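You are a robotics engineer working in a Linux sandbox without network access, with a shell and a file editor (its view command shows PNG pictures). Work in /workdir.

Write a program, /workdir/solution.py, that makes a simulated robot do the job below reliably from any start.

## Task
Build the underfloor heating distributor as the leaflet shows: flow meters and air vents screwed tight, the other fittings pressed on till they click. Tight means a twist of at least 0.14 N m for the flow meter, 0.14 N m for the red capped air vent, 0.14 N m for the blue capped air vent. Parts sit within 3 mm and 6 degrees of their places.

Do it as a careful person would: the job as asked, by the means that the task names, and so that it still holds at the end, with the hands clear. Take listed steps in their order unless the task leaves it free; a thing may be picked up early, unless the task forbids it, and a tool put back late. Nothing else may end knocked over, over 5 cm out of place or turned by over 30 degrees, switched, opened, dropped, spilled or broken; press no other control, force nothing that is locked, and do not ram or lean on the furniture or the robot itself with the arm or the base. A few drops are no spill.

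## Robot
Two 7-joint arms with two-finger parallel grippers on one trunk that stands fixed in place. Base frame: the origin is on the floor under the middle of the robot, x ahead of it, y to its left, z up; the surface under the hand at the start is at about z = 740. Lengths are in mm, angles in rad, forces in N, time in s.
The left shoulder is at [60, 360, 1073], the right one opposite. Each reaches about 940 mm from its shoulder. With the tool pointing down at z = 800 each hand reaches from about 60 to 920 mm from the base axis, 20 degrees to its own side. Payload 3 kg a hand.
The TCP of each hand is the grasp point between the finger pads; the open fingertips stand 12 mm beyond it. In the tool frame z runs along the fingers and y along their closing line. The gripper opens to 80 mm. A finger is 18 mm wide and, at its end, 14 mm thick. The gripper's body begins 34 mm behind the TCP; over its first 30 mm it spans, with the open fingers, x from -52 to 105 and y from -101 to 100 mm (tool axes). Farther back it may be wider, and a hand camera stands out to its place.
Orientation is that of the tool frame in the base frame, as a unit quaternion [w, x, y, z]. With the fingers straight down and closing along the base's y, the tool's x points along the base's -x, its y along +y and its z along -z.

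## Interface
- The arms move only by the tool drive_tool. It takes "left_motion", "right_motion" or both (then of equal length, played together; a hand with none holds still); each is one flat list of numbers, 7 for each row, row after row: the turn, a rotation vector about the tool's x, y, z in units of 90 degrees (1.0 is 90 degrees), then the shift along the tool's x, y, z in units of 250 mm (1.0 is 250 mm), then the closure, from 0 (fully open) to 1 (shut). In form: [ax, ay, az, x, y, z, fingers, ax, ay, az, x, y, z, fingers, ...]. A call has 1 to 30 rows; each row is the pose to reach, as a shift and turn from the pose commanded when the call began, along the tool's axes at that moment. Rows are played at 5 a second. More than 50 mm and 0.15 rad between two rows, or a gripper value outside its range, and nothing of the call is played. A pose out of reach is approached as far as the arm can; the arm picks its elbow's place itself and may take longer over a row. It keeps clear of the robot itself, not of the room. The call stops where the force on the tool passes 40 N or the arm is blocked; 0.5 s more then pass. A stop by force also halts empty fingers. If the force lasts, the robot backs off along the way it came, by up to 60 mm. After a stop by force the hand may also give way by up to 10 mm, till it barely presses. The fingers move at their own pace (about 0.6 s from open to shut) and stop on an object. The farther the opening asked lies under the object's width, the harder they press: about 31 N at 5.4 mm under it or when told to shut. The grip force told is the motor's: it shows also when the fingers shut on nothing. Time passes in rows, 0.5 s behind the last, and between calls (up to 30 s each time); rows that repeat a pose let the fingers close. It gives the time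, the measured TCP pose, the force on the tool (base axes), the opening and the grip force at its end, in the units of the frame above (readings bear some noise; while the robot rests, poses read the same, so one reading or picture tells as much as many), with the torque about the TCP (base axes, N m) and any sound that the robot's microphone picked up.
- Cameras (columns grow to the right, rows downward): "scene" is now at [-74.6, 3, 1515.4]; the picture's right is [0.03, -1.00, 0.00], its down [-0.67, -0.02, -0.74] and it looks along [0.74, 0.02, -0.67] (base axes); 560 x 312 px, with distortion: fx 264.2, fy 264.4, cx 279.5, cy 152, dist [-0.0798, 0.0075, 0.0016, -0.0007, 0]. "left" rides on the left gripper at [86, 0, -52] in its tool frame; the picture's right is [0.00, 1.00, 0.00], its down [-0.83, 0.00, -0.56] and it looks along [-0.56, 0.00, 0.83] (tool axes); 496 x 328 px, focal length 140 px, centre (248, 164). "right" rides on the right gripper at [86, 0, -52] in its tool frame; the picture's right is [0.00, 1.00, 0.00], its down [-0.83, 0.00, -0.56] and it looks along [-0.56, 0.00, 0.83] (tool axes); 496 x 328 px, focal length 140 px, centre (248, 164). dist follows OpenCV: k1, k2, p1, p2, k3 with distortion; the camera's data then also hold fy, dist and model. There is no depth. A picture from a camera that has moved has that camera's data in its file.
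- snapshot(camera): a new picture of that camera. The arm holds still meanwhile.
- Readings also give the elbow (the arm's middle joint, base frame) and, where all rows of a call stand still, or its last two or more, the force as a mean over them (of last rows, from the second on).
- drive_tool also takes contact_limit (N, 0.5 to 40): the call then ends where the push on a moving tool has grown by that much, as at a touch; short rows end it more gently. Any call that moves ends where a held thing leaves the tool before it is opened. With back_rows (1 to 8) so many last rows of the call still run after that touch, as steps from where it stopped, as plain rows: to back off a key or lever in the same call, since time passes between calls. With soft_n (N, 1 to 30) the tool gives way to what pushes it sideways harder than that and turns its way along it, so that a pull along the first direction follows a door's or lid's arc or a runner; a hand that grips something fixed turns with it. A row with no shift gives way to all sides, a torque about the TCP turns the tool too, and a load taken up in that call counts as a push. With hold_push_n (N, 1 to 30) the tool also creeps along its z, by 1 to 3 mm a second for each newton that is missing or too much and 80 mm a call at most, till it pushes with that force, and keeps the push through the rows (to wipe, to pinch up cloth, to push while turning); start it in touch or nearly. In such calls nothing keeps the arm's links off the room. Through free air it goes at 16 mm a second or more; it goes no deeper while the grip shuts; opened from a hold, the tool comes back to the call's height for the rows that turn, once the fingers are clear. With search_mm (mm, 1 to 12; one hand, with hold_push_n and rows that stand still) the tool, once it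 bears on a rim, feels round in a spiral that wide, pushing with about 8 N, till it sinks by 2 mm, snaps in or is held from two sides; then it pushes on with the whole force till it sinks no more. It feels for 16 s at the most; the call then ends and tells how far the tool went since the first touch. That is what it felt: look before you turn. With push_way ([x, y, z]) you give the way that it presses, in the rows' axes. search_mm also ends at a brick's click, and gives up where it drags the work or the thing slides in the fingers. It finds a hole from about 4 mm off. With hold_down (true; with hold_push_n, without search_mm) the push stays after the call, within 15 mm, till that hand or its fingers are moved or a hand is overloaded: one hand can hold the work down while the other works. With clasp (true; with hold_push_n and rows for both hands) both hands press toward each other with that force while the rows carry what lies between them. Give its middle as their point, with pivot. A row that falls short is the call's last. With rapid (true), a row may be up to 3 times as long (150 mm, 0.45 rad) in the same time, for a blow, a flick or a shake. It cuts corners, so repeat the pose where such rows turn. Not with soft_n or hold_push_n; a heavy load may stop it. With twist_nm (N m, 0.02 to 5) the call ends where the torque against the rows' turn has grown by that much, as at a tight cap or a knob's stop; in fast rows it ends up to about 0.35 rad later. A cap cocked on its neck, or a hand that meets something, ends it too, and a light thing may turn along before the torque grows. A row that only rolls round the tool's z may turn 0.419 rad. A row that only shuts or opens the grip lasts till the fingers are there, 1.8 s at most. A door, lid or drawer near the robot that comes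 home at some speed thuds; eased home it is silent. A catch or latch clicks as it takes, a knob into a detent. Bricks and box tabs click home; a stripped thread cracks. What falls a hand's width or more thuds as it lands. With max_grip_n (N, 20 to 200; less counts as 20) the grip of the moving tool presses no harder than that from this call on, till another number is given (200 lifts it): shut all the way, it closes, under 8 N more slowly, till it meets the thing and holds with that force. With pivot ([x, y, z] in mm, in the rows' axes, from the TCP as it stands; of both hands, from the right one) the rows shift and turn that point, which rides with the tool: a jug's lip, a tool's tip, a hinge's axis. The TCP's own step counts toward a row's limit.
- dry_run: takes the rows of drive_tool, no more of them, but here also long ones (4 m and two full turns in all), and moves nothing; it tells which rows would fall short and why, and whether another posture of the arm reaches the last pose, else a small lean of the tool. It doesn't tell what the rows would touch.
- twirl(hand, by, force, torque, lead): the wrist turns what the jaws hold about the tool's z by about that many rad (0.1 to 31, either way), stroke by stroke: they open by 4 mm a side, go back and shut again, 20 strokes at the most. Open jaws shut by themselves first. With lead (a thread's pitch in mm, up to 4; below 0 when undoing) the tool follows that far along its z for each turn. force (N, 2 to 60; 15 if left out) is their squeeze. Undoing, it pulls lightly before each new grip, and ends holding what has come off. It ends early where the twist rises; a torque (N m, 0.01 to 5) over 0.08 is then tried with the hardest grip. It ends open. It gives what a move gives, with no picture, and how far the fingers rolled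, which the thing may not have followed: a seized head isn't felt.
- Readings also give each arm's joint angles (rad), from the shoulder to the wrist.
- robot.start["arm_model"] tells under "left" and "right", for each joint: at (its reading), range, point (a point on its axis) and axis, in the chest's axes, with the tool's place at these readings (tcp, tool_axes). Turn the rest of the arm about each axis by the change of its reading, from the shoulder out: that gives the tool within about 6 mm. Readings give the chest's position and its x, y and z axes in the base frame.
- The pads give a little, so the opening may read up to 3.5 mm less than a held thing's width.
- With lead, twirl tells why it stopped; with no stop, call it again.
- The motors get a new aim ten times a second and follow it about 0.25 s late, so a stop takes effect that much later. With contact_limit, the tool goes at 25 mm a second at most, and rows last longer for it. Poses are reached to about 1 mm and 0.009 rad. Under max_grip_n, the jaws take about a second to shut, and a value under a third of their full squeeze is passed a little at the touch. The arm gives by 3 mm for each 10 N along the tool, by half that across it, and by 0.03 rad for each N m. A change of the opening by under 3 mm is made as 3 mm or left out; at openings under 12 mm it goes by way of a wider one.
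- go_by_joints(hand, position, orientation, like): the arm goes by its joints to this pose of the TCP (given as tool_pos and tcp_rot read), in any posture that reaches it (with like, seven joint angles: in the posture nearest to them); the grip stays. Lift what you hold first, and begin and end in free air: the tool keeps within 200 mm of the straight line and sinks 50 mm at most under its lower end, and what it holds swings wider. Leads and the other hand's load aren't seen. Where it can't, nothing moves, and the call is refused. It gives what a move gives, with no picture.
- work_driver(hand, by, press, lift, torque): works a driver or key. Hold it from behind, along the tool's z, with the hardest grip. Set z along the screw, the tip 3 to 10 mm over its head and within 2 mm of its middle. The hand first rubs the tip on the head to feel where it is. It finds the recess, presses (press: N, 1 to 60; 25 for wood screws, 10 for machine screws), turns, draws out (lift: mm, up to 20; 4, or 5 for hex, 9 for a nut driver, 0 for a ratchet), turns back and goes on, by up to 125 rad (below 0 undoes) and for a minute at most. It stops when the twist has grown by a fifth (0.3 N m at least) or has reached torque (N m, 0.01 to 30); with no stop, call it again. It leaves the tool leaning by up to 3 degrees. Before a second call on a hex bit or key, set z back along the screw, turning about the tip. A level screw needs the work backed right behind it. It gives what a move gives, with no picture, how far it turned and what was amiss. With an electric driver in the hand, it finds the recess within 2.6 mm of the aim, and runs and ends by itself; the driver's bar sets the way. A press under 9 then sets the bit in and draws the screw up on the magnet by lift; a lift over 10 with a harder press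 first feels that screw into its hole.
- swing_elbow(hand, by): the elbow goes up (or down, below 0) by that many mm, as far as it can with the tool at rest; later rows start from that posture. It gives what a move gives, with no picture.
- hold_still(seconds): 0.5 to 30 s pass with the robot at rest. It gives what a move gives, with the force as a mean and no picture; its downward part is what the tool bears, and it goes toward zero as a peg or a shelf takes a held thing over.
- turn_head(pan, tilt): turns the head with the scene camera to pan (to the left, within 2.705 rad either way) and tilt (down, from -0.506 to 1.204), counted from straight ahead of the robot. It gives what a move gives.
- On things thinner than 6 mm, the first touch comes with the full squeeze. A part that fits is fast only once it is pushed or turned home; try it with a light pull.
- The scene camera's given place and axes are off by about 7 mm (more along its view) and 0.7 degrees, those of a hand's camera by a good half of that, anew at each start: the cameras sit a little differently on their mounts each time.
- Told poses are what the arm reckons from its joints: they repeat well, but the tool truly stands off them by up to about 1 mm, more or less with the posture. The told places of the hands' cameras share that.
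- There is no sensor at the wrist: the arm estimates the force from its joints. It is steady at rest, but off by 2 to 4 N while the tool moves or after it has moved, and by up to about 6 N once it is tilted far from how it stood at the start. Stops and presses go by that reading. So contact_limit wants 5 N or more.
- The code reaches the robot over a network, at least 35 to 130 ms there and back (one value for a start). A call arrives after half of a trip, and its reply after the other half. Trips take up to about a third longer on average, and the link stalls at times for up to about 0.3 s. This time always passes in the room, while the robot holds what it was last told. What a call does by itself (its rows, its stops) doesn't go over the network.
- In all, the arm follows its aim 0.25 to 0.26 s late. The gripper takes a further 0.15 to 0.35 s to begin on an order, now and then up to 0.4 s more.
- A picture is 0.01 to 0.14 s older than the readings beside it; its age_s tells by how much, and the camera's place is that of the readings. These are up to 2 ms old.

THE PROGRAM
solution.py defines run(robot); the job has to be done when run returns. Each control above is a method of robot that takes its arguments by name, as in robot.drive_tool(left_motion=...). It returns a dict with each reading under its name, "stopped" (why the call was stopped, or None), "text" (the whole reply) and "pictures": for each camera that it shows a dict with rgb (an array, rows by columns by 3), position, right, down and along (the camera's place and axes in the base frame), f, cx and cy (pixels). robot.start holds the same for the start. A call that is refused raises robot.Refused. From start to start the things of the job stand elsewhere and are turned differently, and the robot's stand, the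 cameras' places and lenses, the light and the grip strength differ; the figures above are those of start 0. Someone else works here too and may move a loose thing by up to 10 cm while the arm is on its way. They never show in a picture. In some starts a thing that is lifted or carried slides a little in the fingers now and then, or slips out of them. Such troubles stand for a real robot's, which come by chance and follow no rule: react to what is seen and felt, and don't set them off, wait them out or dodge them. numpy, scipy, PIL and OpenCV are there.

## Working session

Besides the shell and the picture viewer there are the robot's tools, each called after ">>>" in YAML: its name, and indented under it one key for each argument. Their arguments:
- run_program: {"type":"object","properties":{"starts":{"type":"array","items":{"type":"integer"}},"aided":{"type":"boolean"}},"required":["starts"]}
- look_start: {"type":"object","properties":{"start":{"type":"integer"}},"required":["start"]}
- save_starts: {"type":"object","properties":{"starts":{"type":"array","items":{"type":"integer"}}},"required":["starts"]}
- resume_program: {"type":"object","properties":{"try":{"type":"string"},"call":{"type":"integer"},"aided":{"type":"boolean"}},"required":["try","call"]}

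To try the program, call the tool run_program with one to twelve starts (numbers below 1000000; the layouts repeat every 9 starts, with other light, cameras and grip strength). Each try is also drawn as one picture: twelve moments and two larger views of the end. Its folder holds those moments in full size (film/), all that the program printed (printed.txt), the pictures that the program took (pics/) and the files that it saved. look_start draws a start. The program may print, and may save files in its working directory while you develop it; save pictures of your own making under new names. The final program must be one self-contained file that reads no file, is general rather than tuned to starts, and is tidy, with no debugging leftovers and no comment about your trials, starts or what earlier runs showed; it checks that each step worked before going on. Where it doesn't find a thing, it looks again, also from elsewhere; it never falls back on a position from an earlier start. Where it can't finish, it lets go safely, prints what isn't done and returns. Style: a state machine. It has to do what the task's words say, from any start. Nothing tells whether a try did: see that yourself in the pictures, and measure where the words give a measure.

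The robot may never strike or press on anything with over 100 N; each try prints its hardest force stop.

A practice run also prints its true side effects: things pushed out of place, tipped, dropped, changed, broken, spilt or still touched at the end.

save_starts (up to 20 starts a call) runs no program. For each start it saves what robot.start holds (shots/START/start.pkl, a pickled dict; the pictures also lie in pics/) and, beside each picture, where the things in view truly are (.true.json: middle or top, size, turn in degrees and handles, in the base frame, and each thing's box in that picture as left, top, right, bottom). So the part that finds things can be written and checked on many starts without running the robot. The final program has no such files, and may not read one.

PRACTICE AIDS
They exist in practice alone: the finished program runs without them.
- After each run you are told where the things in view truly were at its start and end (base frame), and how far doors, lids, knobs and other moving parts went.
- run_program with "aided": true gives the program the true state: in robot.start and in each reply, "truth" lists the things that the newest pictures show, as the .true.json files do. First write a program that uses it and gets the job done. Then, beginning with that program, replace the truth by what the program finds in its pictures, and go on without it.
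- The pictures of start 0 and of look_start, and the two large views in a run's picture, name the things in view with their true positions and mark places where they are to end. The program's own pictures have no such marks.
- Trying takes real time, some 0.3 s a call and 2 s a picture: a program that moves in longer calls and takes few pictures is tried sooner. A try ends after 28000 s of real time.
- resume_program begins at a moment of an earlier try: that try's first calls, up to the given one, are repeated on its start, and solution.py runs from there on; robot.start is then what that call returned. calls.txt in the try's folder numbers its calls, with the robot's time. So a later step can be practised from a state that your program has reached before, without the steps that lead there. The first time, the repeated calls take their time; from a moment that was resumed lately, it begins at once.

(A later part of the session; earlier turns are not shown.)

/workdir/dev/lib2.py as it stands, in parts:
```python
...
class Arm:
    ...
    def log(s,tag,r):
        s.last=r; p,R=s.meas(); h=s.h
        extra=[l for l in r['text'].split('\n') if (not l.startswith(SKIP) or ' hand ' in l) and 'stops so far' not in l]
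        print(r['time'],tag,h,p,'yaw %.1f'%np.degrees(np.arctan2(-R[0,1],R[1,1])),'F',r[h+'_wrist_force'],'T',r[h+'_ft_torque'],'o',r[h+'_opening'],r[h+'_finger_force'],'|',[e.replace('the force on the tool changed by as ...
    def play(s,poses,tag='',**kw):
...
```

```bash
cd /workdir; grep -n "SCREW" runs/025_start0/log.txt | head -1; grep "SCREW" runs/025_start0/log.txt | sed 's/stopped in row/row/' | cut -c1-200 | head -70; grep -c MOVE runs/025_start0/log.txt; tail -8 runs/025_start0/log.txt | cut -c1-200
```

```text
398:  392.8 c233 INSERT   -> SCREW cpu 0.0
  392.8 c233 INSERT   -> SCREW cpu 0.0
  395.2 c234 SCREW       drive r 9 {'twist_nm': 0.22} [804.8 -23.9 891.6] [-29.9  30.1  -0.2] o 14.3 F [-0.9, -1.7, 2.1] Tz 0.04 
  400.5 c235 SCREW       drive r 19  [805.7 -26.2 890.4] [90.1 30.2 -0.2] o 23.3 F [-2.0, -0.9, -1.7] Tz -0.37 
  402.1 c236 SCREW       drive r 3 {'max_grip_n': 200} [805.8 -25.4 890.7] [90.6 30.3 -0.1] o 14.4 F [-2.7, 0.7, 0.5] Tz -0.1 
  407.0 c237 SCREW       drive r 18 {'twist_nm': 0.22} [805.6 -23.7 889.9] [-29.6  30.4  -0.1] o 14.4 F [1.2, 0.3, 0.2] Tz -0.09 
  412.3 c238 SCREW       drive r 19  [806.5 -26.  890.5] [90.  30.2 -0.2] o 23.4 F [-1.9, -0.5, -0.4] Tz -0.06 
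  413.8 c239 SCREW       drive r 3 {'max_grip_n': 200} [806.2 -25.9 890.7] [90.5 30.3 -0.2] o 14.3 F [-2.0, -0.2, -1.0] Tz -0.17 
  418.0 c240 SCREW       drive r 18 {'twist_nm': 0.22} [804.6 -23.7 889.9] [-29.7  30.4  -0.2] o 14.3 F [0.5, 0.4, -0.1] Tz -0.02 
  422.6 c241 SCREW       drive r 19  [805.8 -25.6 889. ] [90.4 30.3 -0. ] o 23.3 F [-1.5, -0.6, -0.7] Tz -0.12 
  424.2 c242 SCREW       drive r 3 {'max_grip_n': 200} [806.6 -26.7 891.3] [89.8 30.3 -0.1] o 14.3 F [-3.5, -1.7, 0.3] Tz -0.1 
  428.4 c243 SCREW       drive r 18 {'twist_nm': 0.22} [803.6 -23.3 890.2] [-30.3  30.7  -0.1] o 14.3 F [3.2, -0.7, -0.2] Tz 0.01 
  433.1 c244 SCREW       drive r 19  [805.4 -25.8 889.4] [90.4 30.3  0.1] o 24.3 F [-1.1, -0.5, -1.0] Tz -0.14 
  434.6 c245 SCREW       drive r 3 {'max_grip_n': 200} [806.  -25.7 890.8] [90.  30.3 -0.4] o 14.3 F [-0.8, 0.6, -1.0] Tz -0.12 
  438.8 c246 SCREW       drive r 18 {'twist_nm': 0.22} [805.6 -23.6 890.3] [-30.1  30.3  -0.5] o 14.3 F [-0.3, -1.3, 0.1] Tz 0.0 
  443.3 c247 SCREW       drive r 19  [805.8 -25.8 889.7] [90.6 30.2 -0.7] o 23.3 F [-2.0, 0.4, -0.6] Tz -0.25 
  444.9 c248 SCREW       drive r 3 {'max_grip_n': 200} [805.7 -25.3 890.7] [90.1 30.2 -0. ] o 14.3 F [-3.4, 0.7, -1.4] Tz -0.09 
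  449.0 c249 SCREW       drive r 18 {'twist_nm': 0.22} [805.7 -24.4 890.3] [-30.1  30.2  -0.2] o 14.3 F [0.4, -1.3, -0.1] Tz -0.24 
  453.8 c250 SCREW       drive r 19  [806.1 -25.3 889.4] [90.7 30.7 -0.1] o 23.3 F [-0.7, 0.7, -0.6] Tz -0.12 
  455.3 c251 SCREW       drive r 3 {'max_grip_n': 200} [806.3 -26.7 890.6] [90.1 30.3 -0.1] o 14.3 F [-2.7, -1.2, -0.5] Tz -0.18 
  459.5 c252 SCREW       drive r 18 {'twist_nm': 0.22} [804.5 -23.4 890.1] [-30.2  30.3  -0.2] o 14.3 F [0.7, -0.9, 1.0] Tz -0.01 
  464.1 c253 SCREW       drive r 19  [804.9 -25.2 890.4] [90.7 30.1 -0.3] o 23.3 F [-1.2, 0.5, -0.3] Tz -0.05 
  465.4 c254 SCREW       drive r 3 {'max_grip_n': 200} [806.3 -25.5 890.2] [90.  30.1 -0.1] o 14.3 F [-3.0, -0.4, -0.2] Tz -0.24 
  469.6 c255 SCREW       drive r 18 {'twist_nm': 0.22} [805.  -24.7 889.2] [-30.4  30.4  -0.2] o 14.3 F [0.5, 1.7, 1.9] Tz -0.08 
  474.3 c256 SCREW       drive r 19  [806.1 -26.3 888.8] [90.5 30.5 -0.1] o 23.3 F [-1.6, -1.6, -0.8] Tz -0.23 
  475.9 c257 SCREW       drive r 3 {'max_grip_n': 200} [806.3 -25.4 890.1] [89.9 30.5 -0.1] o 14.4 F [-1.0, 0.1, -0.9] Tz -0.2 
  480.2 c258 SCREW       drive r 18 {'twist_nm': 0.22} [805.3 -25.1 889.3] [-29.9  30.6  -0.5] o 14.4 F [0.8, -1.4, 1.1] Tz -0.03 
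  484.9 c259 SCREW       drive r 19  [805.6 -25.5 888.6] [90.1 30.3 -0.1] o 23.4 F [-1.0, -0.1, -0.7] Tz -0.09 
  486.3 c260 SCREW       drive r 3 {'max_grip_n': 200} [806.3 -25.5 889.7] [90.3 30.3 -0.7] o 14.4 F [-1.8, -0.3, -0.7] Tz -0.11 
  488.9 c261 SCREW       drive r 18 {'twist_nm': 0.22} [805.4 -24.9 889.6] [31.6 30.3 -0.5] o 14.4 F [-1.2, 1.5, 0.0] Tz -0.23 ['row 11 (right hand): the torque grew by the amount asked']
  491.8 c262 SCREW       drive r 10  [805.4 -26.8 889.2] [90.4 30.1 -0. ] o 23.4 F [-2.8, -0.3, -0.5] Tz -0.15 
  493.4 c263 SCREW       drive r 3 {'max_grip_n': 200} [806.3 -25.6 889.6] [90.  30.1 -0.2] o 14.4 F [-1.7, -2.2, -1.4] Tz -0.08 
  496.2 c264 SCREW       drive r 18 {'twist_nm': 0.22} [806.1 -24.8 889.6] [41.2 30.4 -0.2] o 14.0 F [0.1, 1.5, -0.2] Tz -0.16 ['row 8 (right hand): the torque grew by the amount asked']
  499.0 c265 SCREW       drive r 8  [805.6 -25.8 889.6] [90.5 30.2 -0.1] o 24.1 F [-1.0, -0.3, -0.5] Tz -0.14 
  500.5 c266 SCREW       drive r 3 {'max_grip_n': 200} [806.1 -26.  890.1] [89.9 30.2 -0.3] o 14.8 F [-0.7, 0.1, -0.8] Tz -0.32 
  501.6 c267 SCREW       drive r 18 {'twist_nm': 0.22} [805.9 -24.6 890. ] [80.1 30.2 -0.1] o 14.2 F [-1.1, -0.1, 1.1] Tz -0.32 ['row 3 (right hand): the torque grew by the amount asked']
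  501.6 c267 SCREW    rise 3.8
  501.6 c267 SCREW    -> RELEASE cpu 0.2
1136
16930.8 c26146 LAY         look 3446 flow meter [583.0, 214.0] z740.0 tilt 0 yaw -75.0
16930.8 c26146 LAY            fit flow meter [582.7 214.8 739.9] tilt 0.0 yaw 59.9 moved [0.2 0.2 0. ] n 122 share 0.74 1
16930.8 c26146 LAY      -> PLAN cpu 0.0
16930.8 c26147 PLAN        dry_run right hand would fall short: row 2, 3, 4, 5, 6, 7 (row 2: the arm would meet the other arm; short by 190.0 mm and 0.07 rad; another posture of the arm reaches the la
16930.8 c26148 PLAN        dry_run right hand would fall short: row 2, 3, 4, 5, 6, 7 (row 2: the arm would meet the other arm; short by 193.0 mm and 0.157 rad; another posture of the arm reaches the l
16930.8 c26149 PLAN        dry_run right hand would fall short: row 2, 3, 4, 5, 6, 7 (row 2: the arm would meet the other arm; short by 193.0 mm and 0.157 rad; another posture of the arm reaches the l
16930.8 c26150 PLAN        dry_run right hand would fall short: row 2, 3, 4, 5, 6, 7 (row 2: the arm would meet the other arm; short by 186.0 mm and 0.209 rad; another posture of the arm reaches the l
16930.8 c26151 PLAN        dry_run right hand would fall short: row 2, 3, 4, 5, 6, 7 (row 2: the arm would meet the other arm; short by 190.0 mm and 0.07 rad; another posture of the arm reaches the la
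```

```bash
cd /workdir; sed -n 262,398p runs/025_start0/log.txt | grep -E "MOVE|INSERT|PRESS|CHECK +fit|TROUBLE|hold" | grep -v -- "-> " | sed 's/the force on the tool changed by as much as was asked/touch/; s/stopped in row/row/; s/{.contact_limit.: /{/' | cut -c1-250; grep -A3 "c268" runs/025_start0/log.txt | cut -c1-200 | head -12;  for d in runs/022_start*; do stat -c '%y %n' $d/001_survey.pkl $d/calls.txt | cut -c12-19,36-; done | paste - - ; stat -c '%y %n' runs/025_start0/{001,021,046,060,070}_*.pk | cut -c1-19,36-
```

```text
  278.1 c167 INSERT      drive r 12 {8.0} [ 805.7 -112.4  860. ] [0.1 9.9 0.1] o 19.2 F [-1.1, -0.7, 4.2] Tz -0.08 
  278.1 c167 INSERT   rise 0.1 off [1.2 0.4] tries 16
  281.4 c168 PRESS       drive r 17 {28} [ 805.  -112.5  858.8] [ 0.2 10.3  0.1] o 19.2 F [-0.3, 0.0, 2.5] Tz -0.05 ['heard: snap', "row 14 (right hand): touch; the commanded pose now lies on the row's line, as far along as the tool got"]
  281.4 c168 PRESS    rise -1.1
  283.9 c171 CHECK          fit clamp [ 806.  -112.8  840. ] tilt 0.6 yaw 0.2 moved [ 0.   0.  -1.2] n 55 share 0.98 1
  287.9 c173 PLAN     MOVE left clamp [605.1 343.1 739.9] tilt 0.0 yaw 176.5 pick [604.2 343.2 758.3][-3.5 15.  -0. ] place [804.8  63.4 859.3][ 0. 15.  0.] slot score 5.8
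  304.1 c182 PICK     hold [ 4.  -0.  18.4] planned [ 3.9  0.  18. ]
  311.3 c184 INSERT      drive l 12 {8.0} [805.1  62.9 860.2] [ 0.1 15.2 -0.3] o 19.1 F [0.3, 0.7, 6.2] Tz 0.13 
  311.3 c184 INSERT   rise -0.2 off [ 0.9 -0.7] tries 16
  314.7 c185 PRESS       drive l 17 {28} [804.6  63.1 859.3] [ 0.1 15.4 -0.3] o 19.1 F [2.0, 0.8, 2.7] Tz 0.03 ['heard: snap', "row 14 (left hand): touch; the commanded pose now lies on the row's line, as far along as the tool got"]
  314.7 c185 PRESS    rise -1.1
  317.8 c188 CHECK          fit clamp [805.1  63.6 840.1] tilt 0.5 yaw -179.9 moved [ 0.   0.  -1.5] n 55 share 0.87 1
  317.8 c189 PLAN     MOVE left clamp [565.7 288.5 739.9] tilt 0.0 yaw 146.3 pick [565.7 288.5 756.9][-33.7  -0.    0. ] place [709.7  63.3 829.9][ 0. -0.  0.] slot score 5.0
  329.9 c198 PICK     hold [ 0.1 -0.  17. ] planned [ 0.  0. 17.]
  336.4 c200 INSERT      drive l 12 {8.0} [710.5  63.2 830.5] [-0.1  0.3 -0.2] o 19.2 F [-1.5, 0.0, 6.3] Tz -0.06 
  336.4 c200 INSERT   rise -0.1 off [ 1.1 -0.2] tries 16
  339.5 c201 PRESS       drive l 17 {28} [710.1  63.2 829.7] [-0.1  0.5 -0.2] o 19.2 F [-2.2, 0.4, 3.5] Tz -0.24 ['heard: snap', "row 13 (left hand): touch; the commanded pose now lies on the row's line, as far along as the tool got"]
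  339.5 c201 PRESS    rise -0.9
  342.2 c204 CHECK          fit clamp [709.4  63.4 812. ] tilt 0.3 yaw 179.9 moved [ 0.   0.  -1.6] n 55 share 0.98 1
  346.1 c206 PLAN     MOVE right clamp [ 598.6 -375.9  739.9] tilt 0.0 yaw 38.2 pick [ 598.6 -375.9  756.9][38.2 -0.   0. ] place [ 709.8 -112.7  829.9][ 0. -0.  0.] slot score 3.3
  360.1 c215 PICK     hold [-0.9 -0.  17.8] planned [ 0.  0. 17.]
  367.0 c217 INSERT      drive r 12 {8.0} [ 709.2 -112.8  830.9] [ 0.2 -0.2  0.2] o 19.2 F [-0.6, 0.1, 1.8] Tz -0.02 ["row 12 (right hand): touch; the commanded pose now lies on the row's line, as far along as the tool got"]
  367.0 c217 INSERT   rise -0.4 off [0.3 0.2] tries 16
  370.3 c218 PRESS       drive r 17 {28} [ 709.4 -112.5  829.7] [ 0.2 -0.1  0.2] o 19.2 F [-1.3, -0.2, 3.3] Tz -0.03 ['heard: snap', "row 14 (right hand): touch; the commanded pose now lies on the row's line, as far along as the tool got"]
  370.3 c218 PRESS    rise -1.6
  374.0 c221 CHECK          fit clamp [ 709.7 -113.   812.4] tilt 0.3 yaw 0.2 moved [ 0.   0.  -1.1] n 55 share 0.96 1
  374.0 c222 PLAN     MOVE right flow meter [542.4  34.3 739.9] tilt 0.0 yaw 104.9 pick [540.9  33.4 785.9][29.9 30.   0. ] place [804.2 -25.3 885.9][30. 30.  0.] slot score 5.9
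  386.1 c231 PICK     hold [21.7  0.  41. ] planned [21.5 -0.  40.7]
  392.8 c233 INSERT      drive r 12 {8.0} [804.5 -25.  891.9] [30.2 30.2 -0.2] o 14.3 F [-0.6, 0.7, 1.8] Tz 0.12 ["row 11 (right hand): touch; the commanded pose now lies on the row's line, as far along as the tool got"]
  392.8 c233 INSERT   rise 5.7 off [-0.4  0.2] tries 16
  502.8 c268 RELEASE     drive r 2  [806.  -25.5 890. ] [80.3 30.1 -0.1] o 24.2 F [-1.3, -1.3, -1.2] Tz -0.11 
  504.2 c269 RELEASE     drive r 4  [806.  -25.3 930.9] [80.3 30.1 -0.1] o 24.2 F [-1.2, -1.6, -0.9] Tz -0.26 
  504.2 c269 RELEASE  -> CHECK cpu 0.0
  504.2 c270 CHECK       look 71 flow meter [806.0, -26.0] z840.0 tilt 0 yaw -119.0
--
 2046.0 c2680 PICK        look 385 flow meter [583.0, 216.0] z740.0 tilt 0 yaw -75.0
 2046.0 c2680 PICK           fit flow meter [582.3 215.7 739.9] tilt 0.0 yaw 59.9 moved [ 0.2 -0.3  0. ] n 124 share 0.65 1
 2046.0 c2680 PICK           fit flow meter [582.2 216.  740.1] tilt 0.0 yaw 59.9 moved [-0.   0.   0.2] n 245 share 0.70 2
 2047.6 c2681 PICK        drive l 2 {'max_grip_n': 200} [581.9 216.1 781.2] [-59.7  -0.3  -0. ] o 13.9 F [0.4, -0.1, 0.1] Tz 0.06 
 2047.6 c2681 PICK     hold [-0.4 -0.  41.1] planned [-0.   0.  41.5]
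 2047.6 c2681 PICK     -> CARRY cpu 0.1
 2049.0 c2682 CARRY       drive l 4  [582.9 215.2 790.9] [-60.3   0.3  -0.2] o 13.9 F [1.4, -0.7, -0.9] Tz -0.08 
02:07:56 runs/022_start10/001_survey.pkl	00:00:00 runs/022_start10/calls.txt
02:08:11 runs/022_start3/001_survey.pkl	00:00:00 runs/022_start3/calls.txt
02:07:56 runs/022_start4/001_survey.pkl	00:00:00 runs/022_start4/calls.txt
02:08:11 runs/022_start5/001_survey.pkl	00:00:00 runs/022_start5/calls.txt
02:07:57 runs/022_start6/001_survey.pkl	00:00:00 runs/022_start6/calls.txt
02:07:57 runs/022_start7/001_survey.pkl	00:00:00 runs/022_start7/calls.txt
02:08:11 runs/022_start8/001_survey.pkl	00:00:00 runs/022_start8/calls.txt
02:08:12 runs/022_start9/001_survey.pkl	00:00:00 runs/022_start9/calls.txt
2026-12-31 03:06:54 runs/025_start0/001_survey.pk
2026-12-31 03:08:07 runs/025_start0/021_pick.pk
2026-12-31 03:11:31 runs/025_start0/046_check.pk
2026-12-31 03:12:49 runs/025_start0/060_pick.pk
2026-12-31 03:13:48 runs/025_start0/070_pick.pk
```

```bash
cd /workdir; ls; ls dev dev/src; wc -l dev/src/*.py dev/debug.py; cat dev/build.sh; cat dev/src/00_head.py dev/src/10_shapes.py
```

```text
__pycache__
dev
pics
runs
shots
solution.py
start0
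v
dev:
build.sh
cal0.py
cal5.pkl
cal_run5.pkl
crop.py
debug.py
dims.py
e1.py
e10.py
e11.py
e12.py
e2.py
e3.py
e4.py
e5.py
e6.py
e7.py
e8.py
e9.py
geo.py
lib0.py
lib1.py
lib2.py
load.py
proto.py
protolib.py
show.py
src
t1.py
t10.py
t11.py
t12.py
t13.py
t2.py
t3.py
t4.py
t5.py
t6.py
t7.py
t8.py
t9.py

dev/src:
00_head.py
10_shapes.py
20_camera.py
30_fit.py
35_world.py
40_plan.py
50_hand.py
60_machine.py
   96 dev/src/00_head.py
  196 dev/src/10_shapes.py
  152 dev/src/20_camera.py
  183 dev/src/30_fit.py
  165 dev/src/35_world.py
  251 dev/src/40_plan.py
   91 dev/src/50_hand.py
  425 dev/src/60_machine.py
   78 dev/debug.py
 1637 total
#!/bin/bash
# usage: build.sh [final] | build.sh [extra dev files...]
cd /workdir/dev
if [ "$1" = final ]; then cat src/*.py > ../solution.py; else cat src/*.py debug.py "$@" > ../solution.py; fi
python3 -m py_compile ../solution.py && wc -l ../solution.py
"""Builds the underfloor heating distributor in the order of its leaflet.

Lengths are in mm, angles in degrees unless noted, and places are in the robot's base frame.
"""
from dataclasses import dataclass
from enum import Enum
from functools import cached_property, lru_cache

import cv2
import numpy as np
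from scipy.optimize import least_squares
from scipy.spatial.transform import Rotation

# ---------------------------------------------------------------- geometry

UP = np.array([0.0, 0.0, 1.0])
DOWN = np.diag([-1.0, 1.0, -1.0])       # fingers down, closing along the base's y
SIGN = {"left": 1, "right": -1}


def vec(*values):
    return np.array(values, float)


def unit(vectors):
    return vectors / np.linalg.norm(vectors, axis=-1, keepdims=True)


def turn(axes, angles):
    return Rotation.from_euler(axes, angles, degrees=True).as_matrix()


def tool(yaw, lean=0.0, roll=0.0):
    """Orientation of a tool that points down, rolled, leaning forward and then yawed."""
    return turn("ZYX", [yaw, -lean, roll]) @ DOWN


def tool_angles(rot):
    return Rotation.from_matrix(rot @ DOWN).as_euler("ZYX", degrees=True) * [1, -1, 1]


def swing(start, goal):
    """The least turn that takes one direction into another."""
    axis = np.cross(start, goal)
    return Rotation.from_rotvec(unit(axis + 1e-12) * np.arctan2(np.linalg.norm(axis), start @ goal)).as_matrix()


def wrap(angle, period=360.0):
    return (angle + period / 2) % period - period / 2


def ramp(values, zero, one):
    return np.clip((values - zero) / (one - zero), 0, 1)


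def flat(point):
    return vec(point[0], point[1], 0.0)


def apart(a, b):
    return float(np.hypot(a[0] - b[0], a[1] - b[1]))


class Pose:
    def __init__(self, pos, rot):
        self.pos, self.rot = pos, rot

    def __matmul__(self, other):
        return Pose(self.place(other.pos), self.rot @ other.rot)

    @property
    def tilt(self):
        return float(np.degrees(np.arccos(np.clip(self.rot[2, 2], -1, 1))))

    @property
    def yaw(self):
        return float(np.degrees(np.arctan2(self.rot[1, 0], self.rot[0, 0])))

    def place(self, points):
        return self.pos + points @ self.rot.T

    def inverse(self):
        return Pose(-self.pos @ self.rot, self.rot.T)

    def shifted(self, shift):
        return Pose(self.pos + shift, self.rot)

    def turned(self, rot, about):
        return Pose(about + rot @ (self.pos - about), rot @ self.rot)

    def at_height(self, z):
        return Pose(flat(self.pos) + z * UP, self.rot)


class Trouble(Exception):
    """A step did not go as planned."""


# ---------------------------------------------------------------- shapes of the things

RED, BLUE, WHITE, BLACK, BRASS, GREY, WOOD = range(7)      # the last two are not told apart in pictures


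class Solid:
    """A convex piece of one colour between two rings of corners."""

    def __init__(self, low, high, colour):
        n = len(low)
        self.colour, self.corners = colour, np.vstack([low, high])
        this, following = np.arange(n), (np.arange(n) + 1) % n
        faces = np.vstack([np.c_[this, following, this + n], [0, 1, 2], [n, n + 1, n + 2]])
        a, b, c = self.corners[faces.T]
        normals = unit(np.cross(b - a, c - a))
        self.normals = normals * np.sign(np.sum(normals * (a - self.corners.mean(0)), 1))[:, None]
        self.levels = np.sum(self.normals * a, 1)
        # Each edge: its two corners and the two faces that meet in it.
        self.edges = np.vstack([np.c_[this, following, this, this * 0 + n],
                                np.c_[this + n, following + n, this, this * 0 + n + 1],
                                np.c_[following, following + n, this, following]])


def block(xs, ys, zs, colour):
    ring = vec(xs[0], ys[0], xs[1], ys[0], xs[1], ys[1], xs[0], ys[1]).reshape(4, 2)
    return Solid(*(np.c_[ring, np.full(4, z)] for z in zs), colour)


def drum(radii, zs, colour, x=0.0, y=0.0, sides=20):
    """An upright cylinder or, with two radii, a cone."""
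    angles = np.arange(sides) * 2 * np.pi / sides
    return Solid(*(np.c_[x + r * np.cos(angles), y + r * np.sin(angles), np.full(sides, z)]
                   for r, z in zip(np.broadcast_to(radii, 2), zs)), colour)


class Shape:
    """A thing as a set of solids in its own frame, whose origin is the middle of its foot."""

    def __init__(self, *solids):
        self.solids = solids
        self.corners = np.vstack([s.corners for s in solids])
        self.colours = np.array([s.colour for s in solids])
        most = max(len(s.levels) for s in solids)
        self.normals = np.float32([np.resize(s.normals, (most, 3)) for s in solids])
        self.levels = np.float32([np.resize(s.levels, most) for s in solids])
        self.middle = (self.corners.min(0) + self.corners.max(0)) / 2
        self.radius = np.linalg.norm(self.corners - self.middle, axis=1).max()

    def cast(self, origins, rays):
        """How far each ray goes till it meets a solid, and which one that is."""
        normals = self.normals.reshape(-1, 3).T
        shape = (-1, *self.levels.shape)
        rates = (np.float32(rays) @ normals).reshape(shape) + np.float32(1e-9)
        steps = (self.levels - (np.float32(origins) @ normals).reshape(shape)) / rates
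        enter = np.where(rates < 0, steps, -np.inf).max(2)
        leave = np.where(rates > 0, steps, np.inf).min(2)
        depths = np.where((enter < leave) & (enter > 0), enter, np.inf)
        return depths.min(1), depths.argmin(1)

    @cached_property
    def frame(self):
        """Points along all edges."""
        points = np.vstack([np.linspace(*solid.corners[ends], int(np.ptp(solid.corners[ends], axis=0).max() / 6) + 2)
                            for solid in self.solids for ends in solid.edges[:, :2]])
        return points[np.unique(np.round(points / 5), axis=0, return_index=True)[1]]

    @cached_property
    def skin(self):
        """Points spread over the open surface where its colour is known: places, normals and colours."""
        rng = np.random.default_rng(0)
        rays = unit(rng.normal(size=(4000, 3)))
        origins = rng.uniform(self.corners.min(0), self.corners.max(0), rays.shape) - 2.1 * self.radius * rays
        depths, which = self.cast(origins, rays)
        colours = np.where(np.isfinite(depths), self.colours[which], GREY)
        groups = [np.flatnonzero(colours == colour) for colour in range(GREY)]
        shares = np.sqrt([len(group) for group in groups])
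        hit = np.concatenate([group[:int(140 * share / shares.sum())] for group, share in zip(groups, shares)])
        points, which = origins[hit] + depths[hit, None] * rays[hit], which[hit]
        face = (np.einsum("nfk,nk->nf", self.normals[which], points) - self.levels[which]).argmax(1)
        return np.float32(points), self.normals[which, face], colours[hit]


def prism(ring, ys, colour):
    """A piece along a bar, from the corners of its cross-section about the bar's axis."""
    return Solid(*(np.c_[ring[:, 0], np.full(len(ring), y), ring[:, 1] + 16] for y in ys), colour)


def hexagon(radius):
    angles = np.radians(np.arange(30, 390, 60))
    return radius * np.c_[np.cos(angles), np.sin(angles)]


BARS = ("red bar", "blue bar")
STUDS = (0.0, -48.0, 48.0)                      # places along a bar
VENT_STUD, DIAL_STUD, WHEEL_STEM = -130.0, 126.5, 172.5
BAR_TOP, BAR_BALANCE = 32.0, 22.0               # height of a bar; where along it its weight acts
SEATS = {"red": vec(48, 0, 68), "blue": vec(-48, 0, 40)}
BRACKETS = (88.0, -88.0)
PINS = (22.4, -22.4)


def bar_shape(colour, stud):
    square = vec(16, 13, 13, 16, -13, 16, -16, 13, -16, -13, -13, -16, 13, -16, 16, -13).reshape(8, 2)
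    return Shape(
        prism(square, (-144, 144.4), GREY), prism(square, (144.4, 189), BRASS),
        prism(hexagon(18.3), (189, 203.5), BRASS), prism(hexagon(12.6), (-157.3, -144), BRASS),
        *(block((x, x + 0.3), (-66, 66), (7, 25), colour) for x in (-16.3, 16)),
        *(block((-20, 20), (y - 2, y + 2), (2, 29), GREY) for y in (-74, 74)),
        *(drum(13.2, (32, 32.3), colour, y=y) for y in STUDS),
        *(drum(stud, (32.3, 41), BRASS, y=y) for y in STUDS),
        *(drum(9.5, (-18, 0), GREY, y=y) for y in STUDS),
        drum(4.4, (32, 41), BRASS, y=VENT_STUD), drum(4.5, (32, 41), BRASS, y=DIAL_STUD),
        drum(4.5, (32, 41.8), GREY, y=WHEEL_STEM))


def board_shape():
    solids = [block((-97, 97), (-124, 124), (0, 12), WOOD)]
    for y in BRACKETS:
        ys = (y - 10, y + 10)
        solids.append(block((-84, 84), ys, (12, 15), GREY))
        for colour, (x, _, z) in zip((RED, BLUE), SEATS.values()):
            solids += [block((x - 28, x + 28), ys, (15, z), GREY),
                       block((x - 28.3, x - 28), (y - 8, y + 8), (z - 15, z - 1), colour)]
            for pin in PINS:
                solids += [block((x + pin - 5.4, x + pin + 5.4), ys, (z, z + 32), BLACK),
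                           drum(2.4, (z + 32, z + 41), GREY, x + pin, y, 8)]
    return Shape(*solids)


def vent_shape(colour):
    return Shape(drum(11.5, (0, 10.6), BRASS), drum(14.2, (10.6, 35), BRASS), drum((14.2, 6), (35, 40), BRASS),
                 drum(7.7, (40, 48.5), colour))


def thermometer_shape(colour):
    return Shape(drum(10, (0, 10.5), GREY), drum(16.6, (10.5, 22), colour), drum(14.1, (22, 22.4), WHITE))


def wheel_shape(colour):
    return Shape(drum(10, (0, 10), colour), drum(20, (10, 21.6), colour), drum(4.9, (21.6, 23.2), GREY))


def finger_shape():
    """A finger in the tool's axes, from the middle of the grip at its pad."""
    def ring(ys, z):
        return vec(-10, ys[0], z, 10, ys[0], z, 10, ys[1], z, -10, ys[1], z).reshape(4, 3)
    return Shape(block((-9.5, 9.5), (0, 14.5), (-7, 12.5), GREY), Solid(ring((2, 16), -7), ring((12, 30), -36), GREY))


SHAPES = {
    "finger": finger_shape(),
    "board": board_shape(),
    "rest": Shape(block((-25, 25), (-125, 125), (0, 6), WOOD),
                  *(block((-25, 25), (y - 10, y + 10), (6, 26), WOOD) for y in (-112, 112))),
    "red bar": bar_shape(RED, 5.4), "blue bar": bar_shape(BLUE, 10.3),
    "clamp": Shape(block((-28, 28), (-10, 10), (0, 14), BLACK)),
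    "flow meter": Shape(drum(12.7, (0, 13), BRASS), drum(10.3, (13, 21.5), RED), drum(7.3, (21.5, 56.3), WHITE),
                        drum(7.2, (56.3, 58.9), RED)),
    "actuator": Shape(drum(16, (0, 12), GREY), drum(19.6, (12, 43.6), WHITE),
                      drum((19.6, 12.2), (43.6, 48.4), WHITE), drum(9.2, (48.4, 50.8), BLUE)),
    "red vent": vent_shape(RED), "blue vent": vent_shape(BLUE),
    "red thermometer": thermometer_shape(RED), "blue thermometer": thermometer_shape(BLUE),
    "red wheel": wheel_shape(RED), "blue wheel": wheel_shape(BLUE),
}


class Thing(Pose):
    def __init__(self, name, pose):
        super().__init__(pose.pos, pose.rot)
        self.name, self.shape, self.reliefs = name, SHAPES[name], {}

    @property
    def middle(self):
        return self.place(self.shape.middle)

    def put(self, pose):
        self.pos, self.rot, self.reliefs = pose.pos, pose.rot, {}

    def cast(self, origins, rays):
        return self.shape.cast((origins - self.pos) @ self.rot, rays @ self.rot)

    def relief(self, margin):
        """The height of its top, grown all round by a margin, on a grid of whole mm; and where that begins."""
        if not self.reliefs:
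            corners = self.place(self.shape.corners)
            low, high = np.int32(corners.min(0)) - 1, np.int32(corners.max(0)) + 2
            grid = np.dstack(np.meshgrid(*map(np.arange, low[:2], high[:2]), high[2], indexing="ij"))
            depths = np.array([self.cast(row, vec(0.001, 0.002, -1)[None])[0] for row in grid])
            self.reliefs[0] = np.float32(np.maximum(high[2] - depths, 0)), low[:2]
        if margin not in self.reliefs:
            (heights, corner), wide = self.reliefs[0], int(margin)
            disc = np.uint8(np.hypot(*np.ogrid[-wide:wide + 1, -wide:wide + 1]) <= margin)
            self.reliefs[margin] = cv2.dilate(np.pad(heights, wide), disc) + margin, corner - wide
        return self.reliefs[margin]
```

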